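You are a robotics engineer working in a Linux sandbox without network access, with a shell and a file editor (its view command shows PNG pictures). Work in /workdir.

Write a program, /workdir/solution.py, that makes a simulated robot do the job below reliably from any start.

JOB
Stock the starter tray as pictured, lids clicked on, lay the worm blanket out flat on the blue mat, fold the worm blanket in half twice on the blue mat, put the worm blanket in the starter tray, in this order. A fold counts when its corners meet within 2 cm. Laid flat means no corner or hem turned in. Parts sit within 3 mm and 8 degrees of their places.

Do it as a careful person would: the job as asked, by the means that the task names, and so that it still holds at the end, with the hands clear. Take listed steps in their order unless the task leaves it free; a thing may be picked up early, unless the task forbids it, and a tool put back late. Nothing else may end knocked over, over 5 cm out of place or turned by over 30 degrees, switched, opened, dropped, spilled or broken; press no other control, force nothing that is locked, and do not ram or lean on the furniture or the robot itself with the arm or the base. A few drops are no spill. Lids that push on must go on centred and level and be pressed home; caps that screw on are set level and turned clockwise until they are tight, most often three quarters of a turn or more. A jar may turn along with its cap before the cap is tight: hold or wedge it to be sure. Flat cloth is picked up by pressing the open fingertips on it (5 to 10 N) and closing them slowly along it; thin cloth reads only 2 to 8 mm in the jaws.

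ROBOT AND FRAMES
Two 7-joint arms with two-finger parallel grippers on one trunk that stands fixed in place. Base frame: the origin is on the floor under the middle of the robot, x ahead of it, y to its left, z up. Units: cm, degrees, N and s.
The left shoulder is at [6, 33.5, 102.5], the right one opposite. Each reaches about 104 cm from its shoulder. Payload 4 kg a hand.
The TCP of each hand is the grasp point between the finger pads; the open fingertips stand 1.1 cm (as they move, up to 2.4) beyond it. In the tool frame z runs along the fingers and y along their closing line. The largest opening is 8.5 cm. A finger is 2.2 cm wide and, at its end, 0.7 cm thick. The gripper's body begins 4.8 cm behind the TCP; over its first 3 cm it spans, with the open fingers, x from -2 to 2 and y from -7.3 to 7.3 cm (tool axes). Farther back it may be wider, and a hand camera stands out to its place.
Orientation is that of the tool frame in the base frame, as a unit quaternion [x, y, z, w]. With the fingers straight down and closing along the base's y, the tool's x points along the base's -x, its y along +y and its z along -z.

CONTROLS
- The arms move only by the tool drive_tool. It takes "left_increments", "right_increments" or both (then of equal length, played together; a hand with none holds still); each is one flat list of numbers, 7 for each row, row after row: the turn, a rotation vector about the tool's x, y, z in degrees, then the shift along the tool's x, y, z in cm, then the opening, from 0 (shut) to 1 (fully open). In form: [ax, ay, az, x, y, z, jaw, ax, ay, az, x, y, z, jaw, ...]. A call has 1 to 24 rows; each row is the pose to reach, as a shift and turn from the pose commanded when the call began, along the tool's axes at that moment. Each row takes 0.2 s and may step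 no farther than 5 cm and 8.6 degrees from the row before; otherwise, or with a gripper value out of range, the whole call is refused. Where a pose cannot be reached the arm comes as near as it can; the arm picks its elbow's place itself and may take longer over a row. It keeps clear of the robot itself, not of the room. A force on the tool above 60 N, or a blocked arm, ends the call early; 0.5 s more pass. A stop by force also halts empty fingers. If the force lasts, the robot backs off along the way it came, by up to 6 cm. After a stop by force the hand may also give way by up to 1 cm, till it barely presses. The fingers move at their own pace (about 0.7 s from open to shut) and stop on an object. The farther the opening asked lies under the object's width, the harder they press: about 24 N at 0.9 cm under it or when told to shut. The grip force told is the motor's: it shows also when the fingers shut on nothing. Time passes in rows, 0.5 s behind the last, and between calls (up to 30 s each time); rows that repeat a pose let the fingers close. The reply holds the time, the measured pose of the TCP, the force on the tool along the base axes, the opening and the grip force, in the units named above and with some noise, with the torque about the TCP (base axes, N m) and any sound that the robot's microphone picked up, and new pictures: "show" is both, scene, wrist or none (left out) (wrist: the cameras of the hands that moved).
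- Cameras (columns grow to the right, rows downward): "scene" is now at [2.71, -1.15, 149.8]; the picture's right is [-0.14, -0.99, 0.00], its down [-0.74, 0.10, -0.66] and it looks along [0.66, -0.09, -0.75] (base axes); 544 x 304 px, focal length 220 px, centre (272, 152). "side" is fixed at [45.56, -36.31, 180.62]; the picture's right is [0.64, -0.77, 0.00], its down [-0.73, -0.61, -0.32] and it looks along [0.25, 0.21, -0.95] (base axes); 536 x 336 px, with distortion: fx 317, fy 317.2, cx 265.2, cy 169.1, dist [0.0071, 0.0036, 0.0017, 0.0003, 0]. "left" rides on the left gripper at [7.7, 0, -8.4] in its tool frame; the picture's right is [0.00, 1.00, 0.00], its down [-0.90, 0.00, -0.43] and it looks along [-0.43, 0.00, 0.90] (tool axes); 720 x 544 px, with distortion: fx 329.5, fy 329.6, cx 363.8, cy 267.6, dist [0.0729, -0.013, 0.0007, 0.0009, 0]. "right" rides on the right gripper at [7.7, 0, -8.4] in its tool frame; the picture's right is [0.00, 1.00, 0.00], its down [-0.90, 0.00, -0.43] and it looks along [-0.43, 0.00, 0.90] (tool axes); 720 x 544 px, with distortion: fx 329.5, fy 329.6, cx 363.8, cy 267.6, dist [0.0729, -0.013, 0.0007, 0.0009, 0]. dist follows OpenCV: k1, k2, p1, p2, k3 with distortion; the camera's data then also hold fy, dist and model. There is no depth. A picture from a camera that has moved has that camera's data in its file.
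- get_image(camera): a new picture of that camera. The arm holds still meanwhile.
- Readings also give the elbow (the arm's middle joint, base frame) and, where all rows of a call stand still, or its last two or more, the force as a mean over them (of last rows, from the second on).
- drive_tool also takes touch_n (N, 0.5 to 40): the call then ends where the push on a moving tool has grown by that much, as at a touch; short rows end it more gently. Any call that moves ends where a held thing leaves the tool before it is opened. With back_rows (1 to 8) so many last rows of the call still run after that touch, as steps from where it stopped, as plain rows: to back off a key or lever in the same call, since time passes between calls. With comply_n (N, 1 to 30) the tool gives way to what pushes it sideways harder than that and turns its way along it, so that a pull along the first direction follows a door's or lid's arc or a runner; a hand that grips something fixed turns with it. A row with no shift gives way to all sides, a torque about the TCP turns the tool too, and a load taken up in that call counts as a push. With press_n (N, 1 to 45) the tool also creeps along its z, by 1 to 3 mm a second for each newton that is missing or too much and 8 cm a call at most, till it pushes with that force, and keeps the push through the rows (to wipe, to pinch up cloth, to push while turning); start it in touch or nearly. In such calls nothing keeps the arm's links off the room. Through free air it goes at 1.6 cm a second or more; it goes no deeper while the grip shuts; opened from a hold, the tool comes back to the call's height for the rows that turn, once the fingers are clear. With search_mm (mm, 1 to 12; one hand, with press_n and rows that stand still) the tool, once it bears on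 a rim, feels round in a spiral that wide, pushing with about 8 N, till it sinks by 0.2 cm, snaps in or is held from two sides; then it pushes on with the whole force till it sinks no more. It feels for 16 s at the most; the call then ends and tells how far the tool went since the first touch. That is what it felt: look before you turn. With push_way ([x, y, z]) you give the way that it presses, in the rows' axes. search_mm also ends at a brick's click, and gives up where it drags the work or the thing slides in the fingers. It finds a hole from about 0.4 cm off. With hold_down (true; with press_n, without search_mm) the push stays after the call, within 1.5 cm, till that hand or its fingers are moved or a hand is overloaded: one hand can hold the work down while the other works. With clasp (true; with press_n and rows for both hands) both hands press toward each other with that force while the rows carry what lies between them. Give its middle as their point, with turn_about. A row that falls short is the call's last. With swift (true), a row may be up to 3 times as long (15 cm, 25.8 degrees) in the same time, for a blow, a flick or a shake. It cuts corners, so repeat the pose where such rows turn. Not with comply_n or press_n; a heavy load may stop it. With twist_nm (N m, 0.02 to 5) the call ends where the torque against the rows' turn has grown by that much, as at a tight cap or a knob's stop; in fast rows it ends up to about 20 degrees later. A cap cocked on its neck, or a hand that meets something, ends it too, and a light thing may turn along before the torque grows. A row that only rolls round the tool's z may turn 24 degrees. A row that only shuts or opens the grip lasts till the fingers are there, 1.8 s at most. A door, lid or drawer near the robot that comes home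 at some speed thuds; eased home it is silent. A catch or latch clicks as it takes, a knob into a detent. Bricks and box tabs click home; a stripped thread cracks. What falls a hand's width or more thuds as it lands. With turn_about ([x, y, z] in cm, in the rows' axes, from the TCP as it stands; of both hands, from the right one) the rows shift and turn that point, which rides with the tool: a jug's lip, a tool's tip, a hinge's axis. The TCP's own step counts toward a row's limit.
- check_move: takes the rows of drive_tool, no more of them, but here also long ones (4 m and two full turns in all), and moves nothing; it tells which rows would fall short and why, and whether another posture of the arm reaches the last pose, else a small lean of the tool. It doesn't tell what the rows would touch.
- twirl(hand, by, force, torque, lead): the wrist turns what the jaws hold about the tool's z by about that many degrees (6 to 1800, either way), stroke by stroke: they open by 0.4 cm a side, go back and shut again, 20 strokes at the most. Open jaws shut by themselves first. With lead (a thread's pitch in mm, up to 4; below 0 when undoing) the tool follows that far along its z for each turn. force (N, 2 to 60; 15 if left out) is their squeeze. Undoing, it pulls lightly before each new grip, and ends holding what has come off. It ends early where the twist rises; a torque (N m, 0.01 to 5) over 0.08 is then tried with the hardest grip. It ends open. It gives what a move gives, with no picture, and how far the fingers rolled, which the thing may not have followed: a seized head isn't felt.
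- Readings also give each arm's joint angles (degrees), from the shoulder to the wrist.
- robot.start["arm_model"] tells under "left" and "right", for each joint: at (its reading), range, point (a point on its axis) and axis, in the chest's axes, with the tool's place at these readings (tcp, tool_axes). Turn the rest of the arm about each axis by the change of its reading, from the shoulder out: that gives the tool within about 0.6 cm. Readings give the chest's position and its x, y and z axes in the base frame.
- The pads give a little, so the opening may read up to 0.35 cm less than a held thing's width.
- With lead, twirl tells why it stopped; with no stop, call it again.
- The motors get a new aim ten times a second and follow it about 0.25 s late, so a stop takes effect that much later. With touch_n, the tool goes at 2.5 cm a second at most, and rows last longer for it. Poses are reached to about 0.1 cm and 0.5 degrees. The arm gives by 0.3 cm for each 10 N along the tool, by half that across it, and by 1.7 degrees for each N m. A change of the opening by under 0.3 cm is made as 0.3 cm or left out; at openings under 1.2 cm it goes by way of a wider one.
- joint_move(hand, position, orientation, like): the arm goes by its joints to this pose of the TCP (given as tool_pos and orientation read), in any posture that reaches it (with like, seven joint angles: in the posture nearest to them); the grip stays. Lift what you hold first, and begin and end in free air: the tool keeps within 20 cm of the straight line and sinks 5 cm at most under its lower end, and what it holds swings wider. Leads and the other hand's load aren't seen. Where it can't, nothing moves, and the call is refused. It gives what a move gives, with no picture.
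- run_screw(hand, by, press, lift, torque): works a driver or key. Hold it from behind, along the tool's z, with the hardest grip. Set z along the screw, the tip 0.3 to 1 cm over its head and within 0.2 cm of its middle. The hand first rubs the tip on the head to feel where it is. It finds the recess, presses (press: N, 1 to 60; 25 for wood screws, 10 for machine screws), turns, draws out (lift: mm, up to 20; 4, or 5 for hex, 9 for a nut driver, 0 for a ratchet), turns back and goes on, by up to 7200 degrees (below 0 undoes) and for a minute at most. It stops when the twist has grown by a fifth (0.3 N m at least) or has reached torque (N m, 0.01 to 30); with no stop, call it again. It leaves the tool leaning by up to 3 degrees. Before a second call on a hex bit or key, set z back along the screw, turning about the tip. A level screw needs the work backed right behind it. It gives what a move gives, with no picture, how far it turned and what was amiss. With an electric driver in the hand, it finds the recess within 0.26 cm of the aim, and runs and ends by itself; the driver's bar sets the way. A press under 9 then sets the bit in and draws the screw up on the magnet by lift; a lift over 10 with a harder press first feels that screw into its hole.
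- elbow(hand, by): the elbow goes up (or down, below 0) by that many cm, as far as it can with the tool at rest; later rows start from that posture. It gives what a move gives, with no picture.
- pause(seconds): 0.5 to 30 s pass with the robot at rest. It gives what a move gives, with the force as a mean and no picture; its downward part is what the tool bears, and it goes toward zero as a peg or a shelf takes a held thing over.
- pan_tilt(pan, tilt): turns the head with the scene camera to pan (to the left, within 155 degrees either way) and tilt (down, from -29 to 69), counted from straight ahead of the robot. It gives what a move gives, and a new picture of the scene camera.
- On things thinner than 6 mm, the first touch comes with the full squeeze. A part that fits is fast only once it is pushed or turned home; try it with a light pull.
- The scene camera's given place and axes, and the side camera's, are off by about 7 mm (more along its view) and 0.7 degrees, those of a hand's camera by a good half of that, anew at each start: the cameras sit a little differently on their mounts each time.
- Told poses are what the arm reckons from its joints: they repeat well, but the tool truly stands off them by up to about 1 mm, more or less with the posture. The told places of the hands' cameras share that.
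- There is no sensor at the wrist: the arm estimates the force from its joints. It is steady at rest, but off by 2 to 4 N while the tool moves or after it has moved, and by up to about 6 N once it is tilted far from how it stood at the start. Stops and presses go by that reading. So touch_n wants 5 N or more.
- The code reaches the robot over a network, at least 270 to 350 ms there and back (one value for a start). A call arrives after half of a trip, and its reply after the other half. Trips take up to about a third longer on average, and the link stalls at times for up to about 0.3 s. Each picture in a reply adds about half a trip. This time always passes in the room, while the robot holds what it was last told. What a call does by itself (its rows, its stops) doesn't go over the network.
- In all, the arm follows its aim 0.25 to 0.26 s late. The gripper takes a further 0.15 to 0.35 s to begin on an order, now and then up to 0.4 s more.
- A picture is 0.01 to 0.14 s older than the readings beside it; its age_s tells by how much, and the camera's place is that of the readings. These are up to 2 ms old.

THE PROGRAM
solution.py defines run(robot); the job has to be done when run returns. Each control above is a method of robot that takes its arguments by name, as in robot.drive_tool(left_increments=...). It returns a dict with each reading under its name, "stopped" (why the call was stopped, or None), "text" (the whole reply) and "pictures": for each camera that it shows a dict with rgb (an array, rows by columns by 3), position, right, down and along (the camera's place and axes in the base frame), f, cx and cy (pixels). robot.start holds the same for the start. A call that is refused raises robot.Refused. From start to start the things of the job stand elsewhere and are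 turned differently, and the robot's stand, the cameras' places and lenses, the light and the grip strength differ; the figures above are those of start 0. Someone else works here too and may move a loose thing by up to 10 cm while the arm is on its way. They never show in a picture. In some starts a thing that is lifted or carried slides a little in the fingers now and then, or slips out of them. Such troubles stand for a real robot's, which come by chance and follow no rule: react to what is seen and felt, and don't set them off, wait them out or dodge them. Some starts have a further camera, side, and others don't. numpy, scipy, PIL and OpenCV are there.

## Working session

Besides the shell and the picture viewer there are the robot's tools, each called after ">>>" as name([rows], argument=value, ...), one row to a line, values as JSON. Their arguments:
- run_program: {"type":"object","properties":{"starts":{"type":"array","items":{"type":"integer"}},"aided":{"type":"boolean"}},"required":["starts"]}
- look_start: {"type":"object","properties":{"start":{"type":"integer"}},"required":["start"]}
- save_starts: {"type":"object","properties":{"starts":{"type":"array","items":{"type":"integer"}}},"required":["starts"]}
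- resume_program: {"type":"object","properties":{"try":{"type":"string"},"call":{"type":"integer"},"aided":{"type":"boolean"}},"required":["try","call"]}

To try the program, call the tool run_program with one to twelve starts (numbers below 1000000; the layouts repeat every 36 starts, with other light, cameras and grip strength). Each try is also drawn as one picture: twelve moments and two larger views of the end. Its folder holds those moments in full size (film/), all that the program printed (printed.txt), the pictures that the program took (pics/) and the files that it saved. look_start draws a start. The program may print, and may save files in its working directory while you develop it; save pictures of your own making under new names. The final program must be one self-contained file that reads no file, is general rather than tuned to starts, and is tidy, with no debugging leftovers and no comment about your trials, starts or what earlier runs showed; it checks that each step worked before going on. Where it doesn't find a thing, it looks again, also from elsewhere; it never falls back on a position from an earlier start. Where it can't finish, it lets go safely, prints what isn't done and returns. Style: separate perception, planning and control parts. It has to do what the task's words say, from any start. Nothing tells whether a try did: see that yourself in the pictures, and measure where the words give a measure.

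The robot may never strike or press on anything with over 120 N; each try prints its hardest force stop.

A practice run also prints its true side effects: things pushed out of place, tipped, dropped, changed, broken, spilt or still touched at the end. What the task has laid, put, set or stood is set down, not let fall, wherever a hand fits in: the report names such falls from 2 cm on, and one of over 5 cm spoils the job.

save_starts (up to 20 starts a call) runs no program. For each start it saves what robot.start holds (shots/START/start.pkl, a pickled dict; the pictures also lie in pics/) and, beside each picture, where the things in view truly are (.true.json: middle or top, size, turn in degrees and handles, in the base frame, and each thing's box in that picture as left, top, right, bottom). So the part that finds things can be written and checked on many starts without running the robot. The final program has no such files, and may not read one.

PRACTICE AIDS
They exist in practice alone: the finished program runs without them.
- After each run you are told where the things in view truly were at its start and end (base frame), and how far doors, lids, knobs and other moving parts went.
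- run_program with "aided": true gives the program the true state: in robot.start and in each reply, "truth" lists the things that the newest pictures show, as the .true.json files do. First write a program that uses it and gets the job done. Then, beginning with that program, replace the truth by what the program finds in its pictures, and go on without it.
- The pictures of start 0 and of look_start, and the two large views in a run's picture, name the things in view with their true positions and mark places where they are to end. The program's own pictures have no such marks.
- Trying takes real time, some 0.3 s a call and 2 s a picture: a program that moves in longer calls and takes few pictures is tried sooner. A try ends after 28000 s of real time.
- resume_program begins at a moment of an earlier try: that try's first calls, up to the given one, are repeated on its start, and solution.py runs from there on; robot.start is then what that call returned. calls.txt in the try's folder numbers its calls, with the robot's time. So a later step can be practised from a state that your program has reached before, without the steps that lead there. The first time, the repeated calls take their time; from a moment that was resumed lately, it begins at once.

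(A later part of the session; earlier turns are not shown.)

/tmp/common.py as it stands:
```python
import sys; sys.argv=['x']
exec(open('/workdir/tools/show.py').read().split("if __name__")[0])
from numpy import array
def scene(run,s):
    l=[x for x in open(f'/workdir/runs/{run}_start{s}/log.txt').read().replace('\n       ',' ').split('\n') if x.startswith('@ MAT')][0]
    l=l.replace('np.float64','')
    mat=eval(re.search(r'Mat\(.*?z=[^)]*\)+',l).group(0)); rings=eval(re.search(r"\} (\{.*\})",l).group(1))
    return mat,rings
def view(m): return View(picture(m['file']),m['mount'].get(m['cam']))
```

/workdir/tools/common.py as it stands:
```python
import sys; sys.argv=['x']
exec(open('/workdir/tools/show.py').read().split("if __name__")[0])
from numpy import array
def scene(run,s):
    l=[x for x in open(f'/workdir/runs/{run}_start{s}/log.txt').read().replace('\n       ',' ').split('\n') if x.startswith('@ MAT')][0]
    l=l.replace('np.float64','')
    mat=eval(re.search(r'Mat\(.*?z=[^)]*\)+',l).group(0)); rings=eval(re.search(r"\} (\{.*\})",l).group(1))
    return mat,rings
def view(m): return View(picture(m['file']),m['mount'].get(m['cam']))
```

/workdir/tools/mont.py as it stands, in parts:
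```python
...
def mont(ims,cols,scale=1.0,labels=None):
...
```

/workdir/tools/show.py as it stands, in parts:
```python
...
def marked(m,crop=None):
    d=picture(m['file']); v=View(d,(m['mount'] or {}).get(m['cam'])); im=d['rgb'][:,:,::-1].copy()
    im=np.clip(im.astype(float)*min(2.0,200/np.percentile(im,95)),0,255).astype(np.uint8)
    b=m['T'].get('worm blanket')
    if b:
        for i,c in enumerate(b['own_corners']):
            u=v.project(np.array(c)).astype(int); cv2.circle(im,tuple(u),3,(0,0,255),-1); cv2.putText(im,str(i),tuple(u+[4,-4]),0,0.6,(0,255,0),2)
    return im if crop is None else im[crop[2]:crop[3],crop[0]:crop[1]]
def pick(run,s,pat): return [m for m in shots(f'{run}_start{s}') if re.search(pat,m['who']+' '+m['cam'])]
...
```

View /workdir/v/a.png

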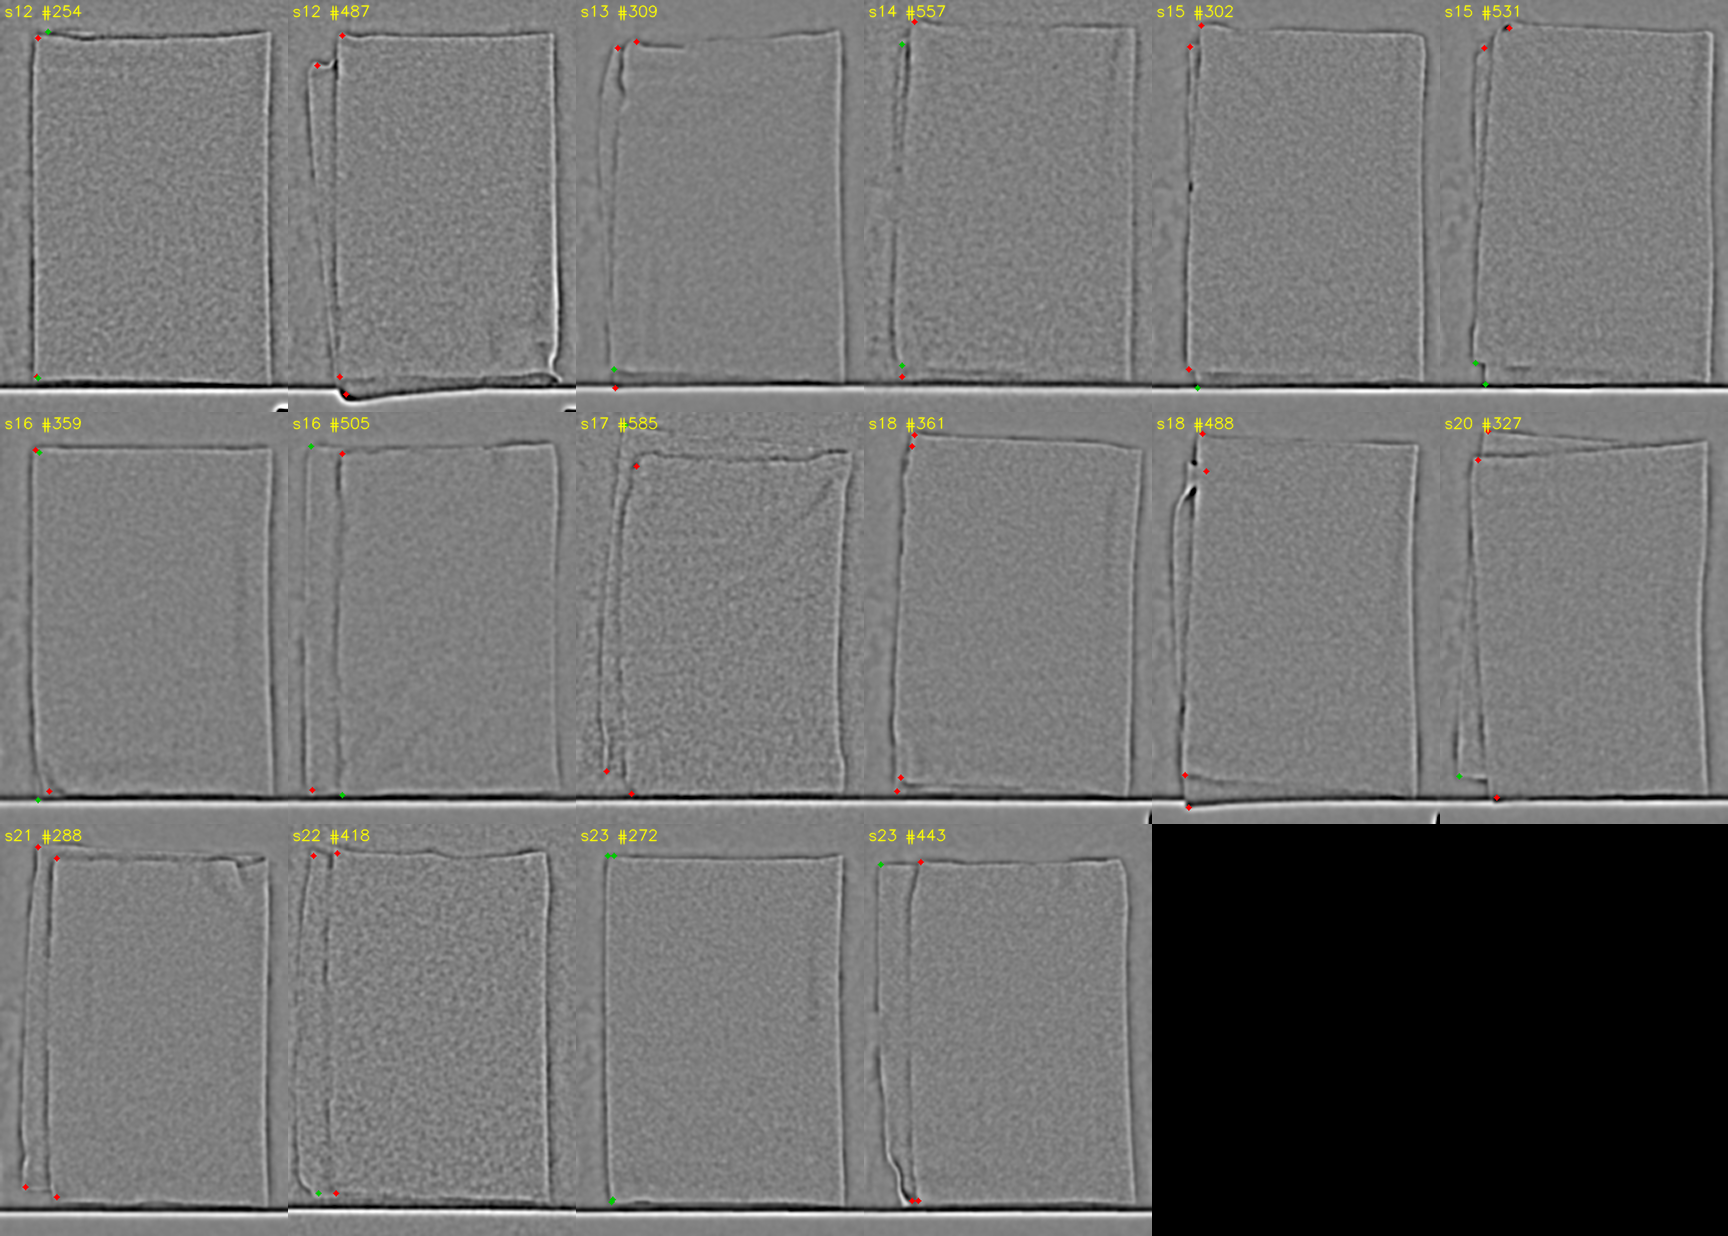

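```bash
cd /workdir; cat > /tmp/m1.py <<'E'
exec(open('/tmp/common.py').read())
ims=[];lab=[]
for m in pick('025',19,'^survey:')[1:13]: ims.append(marked(m,(150,600,0,340))); lab.append(f"s19 #{m['n']}")
for s,lo in ((13,339),(21,399),(12,315)):
    for m in [m for m in pick('025',s,'show_tail') if m['n']>lo][:2]: ims.append(cv2.resize(marked(m),(450,340))); lab.append(f"s{s} #{m['n']}")
cv2.imwrite('v/a.png',mont(ims,6,0.62,lab))
E
python /tmp/m1.py; grep -E '^@ (aim|held)' runs/025_start19/log.txt | sed -n '9,20p' | sed 's/ yaw [-0-9]*//g; s/tip //g' | cut -c1-110; awk '/call 339/{p=1} p' runs/025_start13/log.txt | grep -E '^(@ (aim|held)|TRUE surv|[0-9]+ PIC show)' | head -6 | cut -c1-190
```

```text
@ aim l [81.8 28.1] in -145 d3.2 op4.6 | r [82.2 -5.5] in 135 d1.6 op4.4
@ held l[79.3 26.  74.4] w0.27 r[81.5 -4.4 74.4] w0.16
@ aim l [59.  26.3] in -50 d-0.2 op4.4 | r [56.2 -5.4] in 43 d-0.2 op4.4
@ held l[58.7 26.8 75.3] w0.24 r[55.7 -5.7 75.3] w0.16
@ aim l [82.4 28.2] in -143 d3.2 op4.6 | r [82.3 -5.6] in 135 d1.9 op4.4
@ held l[79.8 26.  74.6] w0.27 r[81.4 -4.4 74.3] w0.19
@ aim l [58.6 26.7] in -49 d-0.2 op4.4 | r [56.5 -5.5] in 43 d-0.2 op4.4
@ held l[57.9 27.4 75.3] w0.16 r[56.2 -5.9 75.3] w0.24
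@ aim l [83.7 26.3] in -133 d1.9 op4.4 | r [82.2 -8.2] in 131 d1.9 op4.4
@ held l[82.3 24.8 74.6] w0.19 r[81.3 -7.1 74.5] w0.24
@ aim l [57.7 24.3] in -41 d-0.2 op4.4 | r [57.4 -8.2] in 46 d-0.2 op4.4
@ held l[56.8 24.9 75.2] w0.16 r[57.2 -8.5 75.5] w0.19
@ aim r middle [66.4  0.7] in 30 d0 yaw 30 op5.5
@ held l[ 51.6  31.9 101.4] w8.48 r[66.5  0.7 74.9] w0.31
348 PIC show_tail:1559<take_tail<take_diagonal left | B [[62.6, -16.1, 88.2], [64.4, -16.9, 84.2], [65.1, -10.5, 85.0], [65.1, -8.0, 88.7]] open 0.11 top 104.3
352 PIC show_tail:1559<take_tail<take_diagonal left
358 PIC show_tail:1559<take_tail<take_diagonal left | B [[62.6, -16.3, 87.9], [65.0, -16.8, 84.7], [65.4, -10.7, 84.7], [64.5, -9.3, 87.9]] open 0.11 top 104.1
362 PIC show_tail:1559<take_tail<take_diagonal left | B [[63.5, -16.1, 74.1], [65.9, -12.8, 74.1], [64.5, -4.8, 74.3], [63.2, -6.3, 75.2]] open 0.13 top 90.2
```

View /workdir/v/a.png

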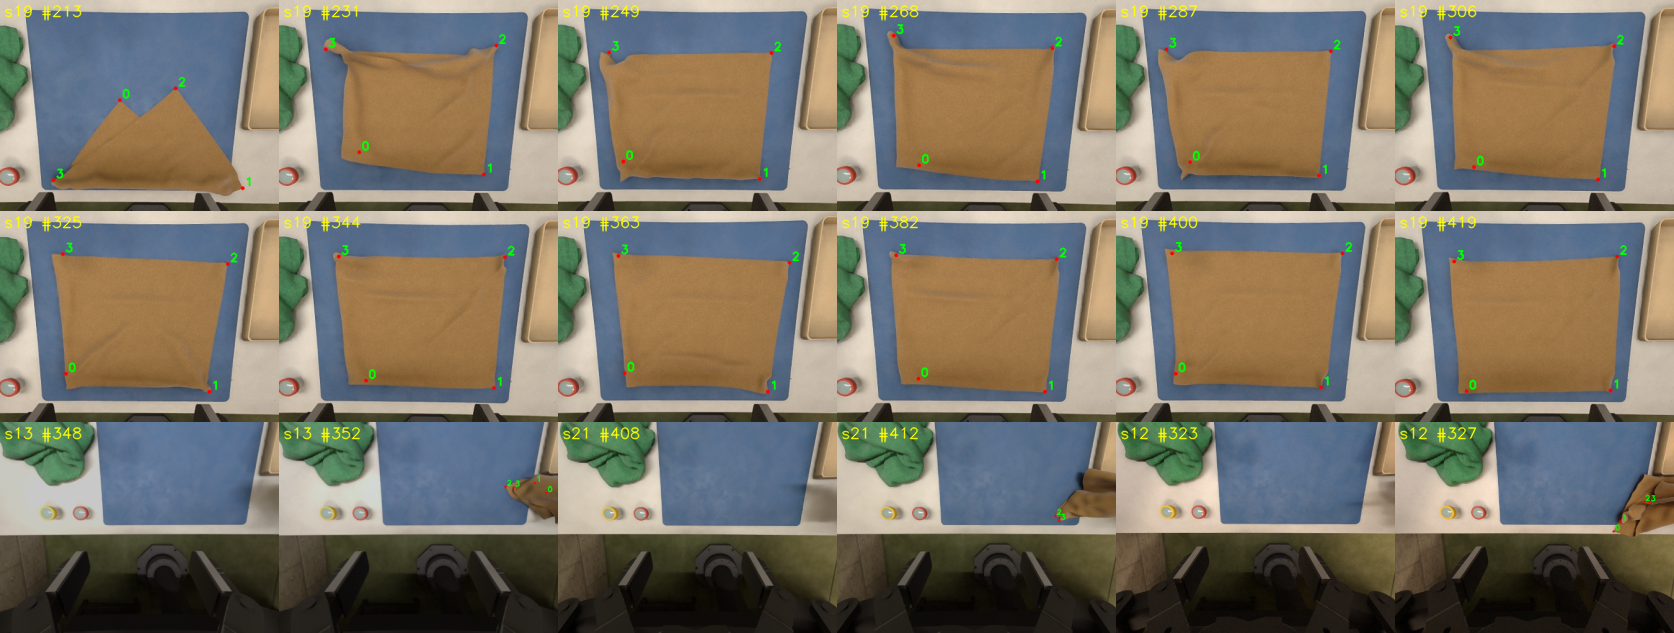

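```bash
cd /workdir; wc -l src/*.py; cat src/00_head.py src/10_camera.py src/30_cloth.py
```

```text
   72 src/00_head.py
   85 src/10_camera.py
  204 src/20_parts.py
  277 src/30_cloth.py
   97 src/40_plan.py
  260 src/45_plan_cloth.py
  131 src/50_control.py
  234 src/60_stock.py
  374 src/70_blanket.py
   18 src/90_run.py
 1752 total
"""Stock the starter tray, then lay out, fold twice and pack the worm blanket.

Parts of this file: geometry, perception (pictures in, places out), planning (places in,
poses out), control (poses in, robot calls out) and the job's steps.
Units are cm, degrees and N; places are in the robot's base frame.
"""
from dataclasses import dataclass, replace
from itertools import combinations, permutations, product

import cv2
import numpy as np
from scipy.ndimage import binary_fill_holes, map_coordinates
from scipy.optimize import least_squares
from scipy.spatial import ConvexHull
from scipy.spatial.transform import Rotation

# ======================================================================== geometry

UP = np.array([0.0, 0.0, 1.0])
HANDS = ("left", "right")
SIDE = {"left": 1, "right": -1}
OTHER = {"left": "right", "right": "left"}


def unit(v):
    v = np.asarray(v, float)
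    return v / np.maximum(np.linalg.norm(v, axis=-1, keepdims=True), 1e-9)


def dist(a, b):
    return np.linalg.norm(np.asarray(a, float) - np.asarray(b, float), axis=-1)


def heading(v):
    return np.degrees(np.arctan2(v[1], v[0]))


def way(angle):
    return np.array([np.cos(np.radians(angle)), np.sin(np.radians(angle))])


def wrap(angle, period=360):
    return (angle + period / 2) % period - period / 2


def square(v):
    """v turned a quarter to the left."""
    return np.array([-v[1], v[0]])


def cross2(a, b):
    return a[..., 0] * b[..., 1] - a[..., 1] * b[..., 0]


def xyz(p, z):
    """The point, or the points, p at height z."""
    p = np.asarray(p, float)
    return np.concatenate([p[..., :2], np.full(p.shape[:-1] + (1,), z, float)], axis=-1)


def turn(axis, angle):
    return Rotation.from_rotvec(np.radians(angle) * unit(axis)).as_matrix()


def ramp(x, low, high):
    """0 at low, 1 at high, linear in between."""
    return np.clip((x - low) / (high - low), 0, 1)


def grid(xs, ys):
    return np.stack(np.meshgrid(xs, ys, indexing="ij"), axis=-1)

# ======================================================================== perception: pictures

# Hue window and least saturation of each paint, in a picture balanced on the white table.
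PAINTS = {"red": (-18, 16, 0.40), "yellow": (39, 70, 0.48), "green": (95, 170, 0.25),
          "blue": (195, 235, 0.25), "brown": (5, 36, 0.38)}


class View:
    """One picture with the camera that took it."""

    def __init__(self, picture, mount=None, cast=None):
        self.raw = np.asarray(picture["rgb"], np.float32)
        self.told_place = np.array(picture["position"], float)
        self.told_axes = np.array([picture[k] for k in ("right", "down", "along")], float).T
        self.focal = np.array([picture["f"], picture.get("fy", picture["f"])])
        self.centre = np.array([picture["cx"], picture["cy"]])
        self.lens = np.array(picture.get("dist", np.zeros(5)), float)
        self.remount(np.zeros(6) if mount is None else mount)
        unclipped = self.raw[self.raw.max(axis=2) < 252]
        least = unclipped.min(axis=1)
        low, high = np.percentile(least, [94, 99])
        white = np.median(unclipped[(least >= low) & (least <= high)], axis=0)
        self.cast = white / white.mean() if cast is None else cast
        self.rgb = cv2.GaussianBlur(self.raw / (self.cast * white.mean()).astype(np.float32), (0, 0), 0.7)
        self.hsv = cv2.cvtColor(self.rgb, cv2.COLOR_RGB2HSV)
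        self._paints = {}

    def remount(self, mount):
        """Apply the camera's true seat: a shift (cm) and a turn (degrees) in its own axes."""
        self.place = self.told_place + self.told_axes @ mount[:3]
        self.axes = self.told_axes @ Rotation.from_rotvec(np.radians(mount[3:])).as_matrix()

    def project(self, points):
        q = (np.asarray(points, float) - self.place) @ self.axes
        depth = np.maximum(q[..., 2], 0.1)
        x, y = q[..., 0] / depth, q[..., 1] / depth
        r = np.minimum(x * x + y * y, 3)
        k1, k2, p1, p2, k3 = self.lens
        gain = 1 + r * (k1 + r * (k2 + r * k3))
        bent = np.stack([x * gain + 2 * p1 * x * y + p2 * (r + 2 * x * x),
                         y * gain + p1 * (r + 2 * y * y) + 2 * p2 * x * y], axis=-1)
        return bent * self.focal + self.centre

    def sample(self, image, uv):
        """The image at the pixel places uv; zero outside the picture."""
        at = [uv[..., 1], uv[..., 0]]
        if image.ndim == 2:
            return map_coordinates(image, at, order=1)
        return np.stack([map_coordinates(image[..., k], at, order=1) for k in range(3)], axis=-1)

    def shows(self, uv, margin=3):
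        size = np.array(self.raw.shape[1::-1])
        return ((uv >= margin) & (uv < size - margin)).all(axis=-1)

    def paint(self, name):
        """How much each pixel looks like that paint, from 0 to 1."""
        if name not in self._paints:
            hue, saturation, value = np.moveaxis(self.hsv, -1, 0)
            if name == "white":
                like = ramp(saturation, 0.36, 0.22)
            else:
                low, high, least = PAINTS[name]
                off = np.abs(wrap(hue - (low + high) / 2)) - (high - low) / 2
                like = ramp(off, 3, -3) * ramp(saturation, least - 0.06, least + 0.06) * ramp(value, 0.06, 0.12)
            self._paints[name] = like.astype(np.float32)
        return self._paints[name]

    def contrast(self, uv, normal, reach=1.2):
        """Colour difference across the pixel places uv, along their normals."""
        a, b = (np.sqrt(self.sample(self.rgb, uv + s * reach * normal) + 0.02) for s in (1, -1))
        return dist(a, b) * self.shows(uv)

    def edges(self, uv, normal, span):
        """The sharpest colour step within span pixels of each place; also its strength."""
        steps = np.arange(-span, span + 0.01, 0.2)
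        line = uv[:, None] + normal[:, None] * steps[:, None]
        a, b = (self.sample(self.rgb, line + s * 0.7 * normal[:, None]) for s in (1, -1))
        slope = dist(a, b)
        peak = np.zeros_like(slope, bool)
        peak[:, 1:-1] = (slope[:, 1:-1] >= slope[:, :-2]) & (slope[:, 1:-1] > slope[:, 2:])
        merit = slope * peak * np.exp(-0.5 * (steps / (0.6 * span)) ** 2)
        best = merit.argmax(axis=1)
        rows = np.arange(len(uv))
        return line[rows, best], (slope * peak)[rows, best] * self.shows(uv, span + 2)

# ======================================================================== perception: mat and blanket

CELL = 0.1                  # of the charts, which show the table from straight above
MAT_THICK = 0.2
LONG, SHORT = 37.2, 27.2    # the blanket's hems


@dataclass
class Mat:
    centre: np.ndarray
    half: np.ndarray        # half its depth and half its width
    angle: float
    z: float

    @property
    def axes(self):
        return np.array([way(self.angle), square(way(self.angle))])

    def at(self, ahead, left):
        return self.centre + np.array([ahead, left]) @ self.axes

    def local(self, p):
        """How far ahead of the middle and to the left of it p lies."""
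        return (p[..., :2] - self.centre) @ self.axes.T

    def margin(self, p):
        """How far inside the mat's border p lies."""
        return (self.half - np.abs(self.local(p))).min(axis=-1)

    def border(self):
        """Points along the straight parts of the border, and the outward ways there."""
        runs = np.linspace(-0.88, 0.88, 30)
        sides = [(s, t, s, 0) for s in (1, -1) for t in runs] + [(t, s, 0, s) for s in (1, -1) for t in runs]
        sides = np.array(sides)
        return xyz(self.centre + (sides[:, :2] * self.half) @ self.axes, self.z), xyz(sides[:, 2:] @ self.axes, 0)


def chart_places(low, high):
    return grid(np.arange(low[0], high[0], CELL), np.arange(low[1], high[1], CELL))


def patches(mask, places, thinnest=3):
    """Outlines of the patches of a chart, the largest first; thinnest is in cells."""
    mask = cv2.morphologyEx(mask.astype(np.uint8), cv2.MORPH_OPEN, np.ones((thinnest, thinnest)))
    contours = sorted(cv2.findContours(mask, cv2.RETR_EXTERNAL, cv2.CHAIN_APPROX_NONE)[0], key=cv2.contourArea)
    return [places[c[:, 0, 1], c[:, 0, 0]] for c in reversed(contours)]


def area(polygon):
    """Positive for a polygon that runs counterclockwise."""
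    return cross2(polygon, np.roll(polygon, -1, axis=0)).sum() / 2


def find_mat(view, z, region):
    places = chart_places(region[::2], region[1::2])
    blue = view.sample(view.paint("blue"), view.project(xyz(places, z))) > 0.5
    large = [patch for patch in patches(blue, places) if abs(area(patch)) > 60]
    if not large:
        return None
    centre, size, angle = cv2.minAreaRect(np.concatenate(large).astype(np.float32))
    if min(size) < SHORT or max(size) < LONG:
        return None
    size = size if abs(wrap(angle, 180)) <= 45 else size[::-1]
    return Mat(np.array(centre), np.array(size) / 2, wrap(angle, 90), z)


def seat_on_mat(mat, seated, unseated):
    """From the mat's border as a seated camera and another one see it: the exact mat, and the other's seat."""
    def unpack(x):
        for view in unseated:
            view.remount(x[:6])
        return Mat(x[6:8], x[8:10], x[10], mat.z)

    def marks_of(view, points, outward, span):
        uv = view.project(points)
        normals = unit(view.project(points + 0.1 * outward) - uv)
        pixels, strength = view.edges(uv, normals, span)
        inside, outside = (pixels + s * 3 * normals for s in (-1, 1))
        good = ((strength > 0.04) & (view.sample(view.paint("blue"), inside) > 0.5)
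                & (view.sample(view.paint("white"), outside) > 0.5) & (view.sample(view.hsv[..., 2], outside) > 0.45))
        return view, good, pixels[good], normals[good]

    def residuals(x):
        points = unpack(x).border()[0]
        return np.concatenate([((view.project(points[good]) - pixels) * normals).sum(axis=-1)
                               for view, good, pixels, normals in marks] + [2 * x[:6]])

    x = np.r_[np.zeros(6), mat.centre, mat.half, mat.angle]
    for span in (12, 4):
        marks = [marks_of(view, *unpack(x).border(), span) for view in seated + unseated]
        fit = least_squares(residuals, x, loss="soft_l1", f_scale=0.5)
        x = fit.x
    if min(good.sum() for _, good, _, _ in marks) < 25 or np.median(np.abs(fit.fun)) > 0.6:
        return None
    return unpack(x), x[:6]


def warmth(view, places, z):
    """How much redder than blue the picture is at these places; greenish things count as cold."""
    red, green, blue = np.moveaxis(view.sample(view.rgb, view.project(xyz(places, z))) + 0.01, -1, 0)
    return cv2.GaussianBlur(np.log(red / blue), (0, 0), 0.8) * (red > 0.98 * green)


class BlanketFinder:
    """Finds the blanket by its warm colour. The tray is of a like colour and is looked into apart."""

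    def __init__(self, mat, rings):
        self.mat = mat
        self.rings = rings

    def chart(self, view, places):
        """At which of the places the blanket lies; the blue mat allows a lower threshold."""
        z = self.mat.z + 0.3
        foot = tray_corners(self.rings)
        rim = xyz(foot, z + TRAY_WALL) - view.place
        hidden = ConvexHull(np.concatenate([foot, (view.place + rim * (z - view.place[2]) / rim[:, 2:])[:, :2]]))
        clear = (places @ hidden.equations[:, :2].T + hidden.equations[:, 2] > 0.5).any(axis=-1)
        return clear & (warmth(view, places, z) > np.where(self.mat.margin(places) > 0.3, 0.14, 0.3))

    def outline(self, view):
        """The outline on and about the mat, or None."""
        mat = self.mat
        places = chart_places(mat.centre - mat.half - (3, 12), mat.centre + mat.half + (3, 8))
        found = patches(self.chart(view, places), places)
        return Outline(found[0]) if found and abs(area(found[0])) > 40 else None

    def packet(self, view):
        """The outline in the tray's big bay, or None."""
        middle, along, inward = tray_frame(self.rings)
        places = middle + chart_places((-9.8, 4.0), (9.8, 28.8)) @ [along, inward]
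        warm = np.clip(200 * warmth(view, places, self.mat.z + 0.8), 0, 255).astype(np.uint8)
        mask = cv2.threshold(warm, 0, 1, cv2.THRESH_OTSU)[1] > 0
        found = patches(binary_fill_holes(mask), places, 15)
        distinct = found and not mask.all() and np.median(warm[mask]) - np.median(warm[~mask]) > 45
        return Outline(found[0]) if distinct and abs(area(found[0])) > 60 else None

    def edge(self, view, place, inward):
        """Where the edge near place really is, looking along inward; None if there is none."""
        depths = np.arange(2.5, -2.5, -0.02)
        lines = place + grid(depths, np.linspace(-1, 1, 21)) @ [inward, square(inward)]
        end = int(np.median(self.chart(view, lines).argmin(axis=0)))
        return place + depths[end] * inward if end else None

    def tip(self, view, place, inward):
        """The outermost point near place, or else the edge there; None if there is neither."""
        places = chart_places(place - 4, place + 4)
        for ring in patches(self.chart(view, places), places)[:1]:
            out = (place - ring) @ inward - 0.25 * np.abs(cross2(ring - place, inward))
            tip = ring[out > out.max() - 0.2].mean(axis=0) - 0.1 * inward
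            if dist(tip, place) < 2.2:
                return tip
        return self.edge(view, place, inward)

    def breadth(self, view, place, inward):
        """From end to end along the edge at place, a little inside it."""
        runs = np.arange(5, 17, CELL)
        lines = [place + grid(np.arange(2.5, 4, CELL), side * runs) @ [inward, square(inward)] for side in (1, -1)]
        return sum(runs[np.argmin(self.chart(view, line).mean(axis=0) > 0.5)] for line in lines)

    def seam(self, view, peak, toward):
        """How sharp a line runs over the blanket, some way from a corner and about toward another."""
        grey = np.log(view.rgb.mean(axis=-1) + 0.01)
        sharpness = []
        for along in way(heading(toward - peak) + np.arange(-20, 20.1, 1.0)).T:
            band = peak + grid(np.arange(9, 18, CELL), np.arange(-2.2, 2.2, 0.08)) @ [along, square(along)]
            inside = cv2.erode(self.chart(view, band).astype(np.uint8), np.ones((11, 17)))[:, 3:-3]
            shade = view.sample(grey, view.project(xyz(band, self.mat.z + 0.3)))
            sharpness.append(np.abs(((shade[:, :-6] + shade[:, 6:] - 2 * shade[:, 3:-3]) * inside).mean(axis=0)).max())
        return max(sharpness) / 2

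    def upper_hems(self, view, outline):
        """Of the blanket doubled along its diagonal: long hems that run over it, as (corner, corner, doubt)."""
        seams = [(a, b, self.seam(view, a.place, b.place)) for a, b in outline.long_chords()
                 if a.place[0] > b.place[0] + 7]
        return [(a, b, 0.3 / seam) for a, b, seam in seams if seam > 0.012]


@dataclass
class Corner:
    place: np.ndarray
    inward: np.ndarray      # halfway between its two edges
    flaw: float             # 0 for a sharp right angle with straight edges
    index: int              # along the outline


class Outline:
    """The blanket from above: points running counterclockwise, one CELL apart."""

    def __init__(self, contour):
        ring = cv2.approxPolyDP(contour.astype(np.float32), 0.9 * CELL, True)[:, 0].astype(float)
        ring = ring if area(ring) > 0 else ring[::-1]
        ring = np.concatenate([ring, ring[:1]])
        run = np.r_[0, np.cumsum(dist(ring[1:], ring[:-1]))]
        steps = np.arange(0, run[-1], CELL)
        self.points = np.stack([np.interp(steps, run, ring[:, k]) for k in (0, 1)], axis=-1)
        self.centre = self.points.mean(axis=0)
        self.cover = area(self.points) / (LONG * SHORT)

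    def stretch(self, start, stop):
        """The points from one index to another, counterclockwise."""
        count = len(self.points)
        return self.points[np.arange(start, start + (stop - start) % count + 1) % count]

    def corner(self, index):
        place = self.points[index]
        edges, feet, wobble = [], [], 0
        for part in (self.stretch(index + 8, index + 55), self.stretch(index - 55, index - 8)):
            foot = part.mean(axis=0)
            edge = np.linalg.svd(part - foot, full_matrices=False)[2][0]
            edges.append(edge * np.sign(edge @ (foot - place)))
            feet.append(foot)
            wobble = max(wobble, np.abs(cross2(part - foot, edge)).max())
        inward = unit(square(edges[0]) - square(edges[1]) + edges[0] + edges[1])
        blunt = max(cross2(edges[0], place - feet[0]), 0) + max(cross2(place - feet[1], edges[1]), 0)
        angle = (heading(edges[1]) - heading(edges[0])) % 360
        return Corner(place, inward, abs(angle - 90) / 15 + wobble / 0.25 + blunt / 0.3, index)

    def corners(self):
        """All that sticks out at less than 130 degrees, in order along the outline."""
        back, on = (np.roll(self.points, k, axis=0) - self.points for k in (25, -25))
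        angles = np.degrees(np.arctan2(cross2(on, back), (on * back).sum(axis=-1))) % 360
        kept = []
        for index in np.argsort(angles):
            if angles[index] < 130 and all(dist(self.points[index], self.points[k]) > 3 for k in kept):
                kept.append(index)
        return [self.corner(index) for index in sorted(kept)]

    def outermost(self, angle):
        return self.corner((self.points @ way(angle)).argmax())

    def ends(self):
        """The two points that lie farthest apart, the left one first."""
        hull = ConvexHull(self.points).vertices
        pair = max(combinations(hull, 2), key=lambda pair: dist(*self.points[list(pair)]))
        ends = [replace(self.corner(index), inward=unit(self.centre - self.points[index])) for index in pair]
        return sorted(ends, key=lambda end: -end.place[1])

    def depth(self, place):
        """How far inside the outline place lies."""
        return cv2.pointPolygonTest(self.points.astype(np.float32), tuple(place), True)

    def inside(self):
        """Places well inside the outline."""
        places = chart_places(self.points.min(axis=0), self.points.max(axis=0))[::20, ::20].reshape(-1, 2)
        return [place for place in places if self.depth(place) > 1.5]

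    def long_chords(self):
        return [(a, b) for a, b in permutations(self.corners(), 2) if LONG - 8 < dist(a.place, b.place) < LONG + 2]

    def outer_hems(self):
        """Long hems along the outline, as (corner, corner, doubt)."""
        return [(a, b, self.bulge(a, b)) for a, b in self.long_chords() if self.bulge(a, b) < 4.5]

    def bulge(self, a, b):
        """How far the outline strays from the straight line between two corners."""
        return np.abs(cross2(self.stretch(a.index, b.index) - a.place, unit(b.place - a.place))).max()


class Sheet:
    """An outline taken as a rectangle that lies about square to the robot."""

    def __init__(self, outline):
        self.outline = outline
        self.angle = wrap(cv2.minAreaRect(outline.points.astype(np.float32))[2], 90)
        self.corners = [replace(outline.outermost(angle), inward=-way(angle))
                        for angle in self.angle + np.arange(45, 360, 90)]
        self.places = np.array([corner.place for corner in self.corners])
        self.far_left, self.near_left, self.near_right, self.far_right = self.corners
        self.left, self.near, self.right, self.far = (self.places + np.roll(self.places, -1, axis=0)) / 2

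    def misfit(self, depth, width):
        """By how much it differs from a rectangle of that size."""
        sides = dist(self.places, np.roll(self.places, -1, axis=0)) - [depth, width, depth, width]
        skew = np.ptp(dist(self.places[:2], self.places[2:]))
        bulges = [self.outline.bulge(self.corners[k - 1], self.corners[k]) for k in range(4)]
        return max(*np.abs(sides), skew / 2, *bulges)
```

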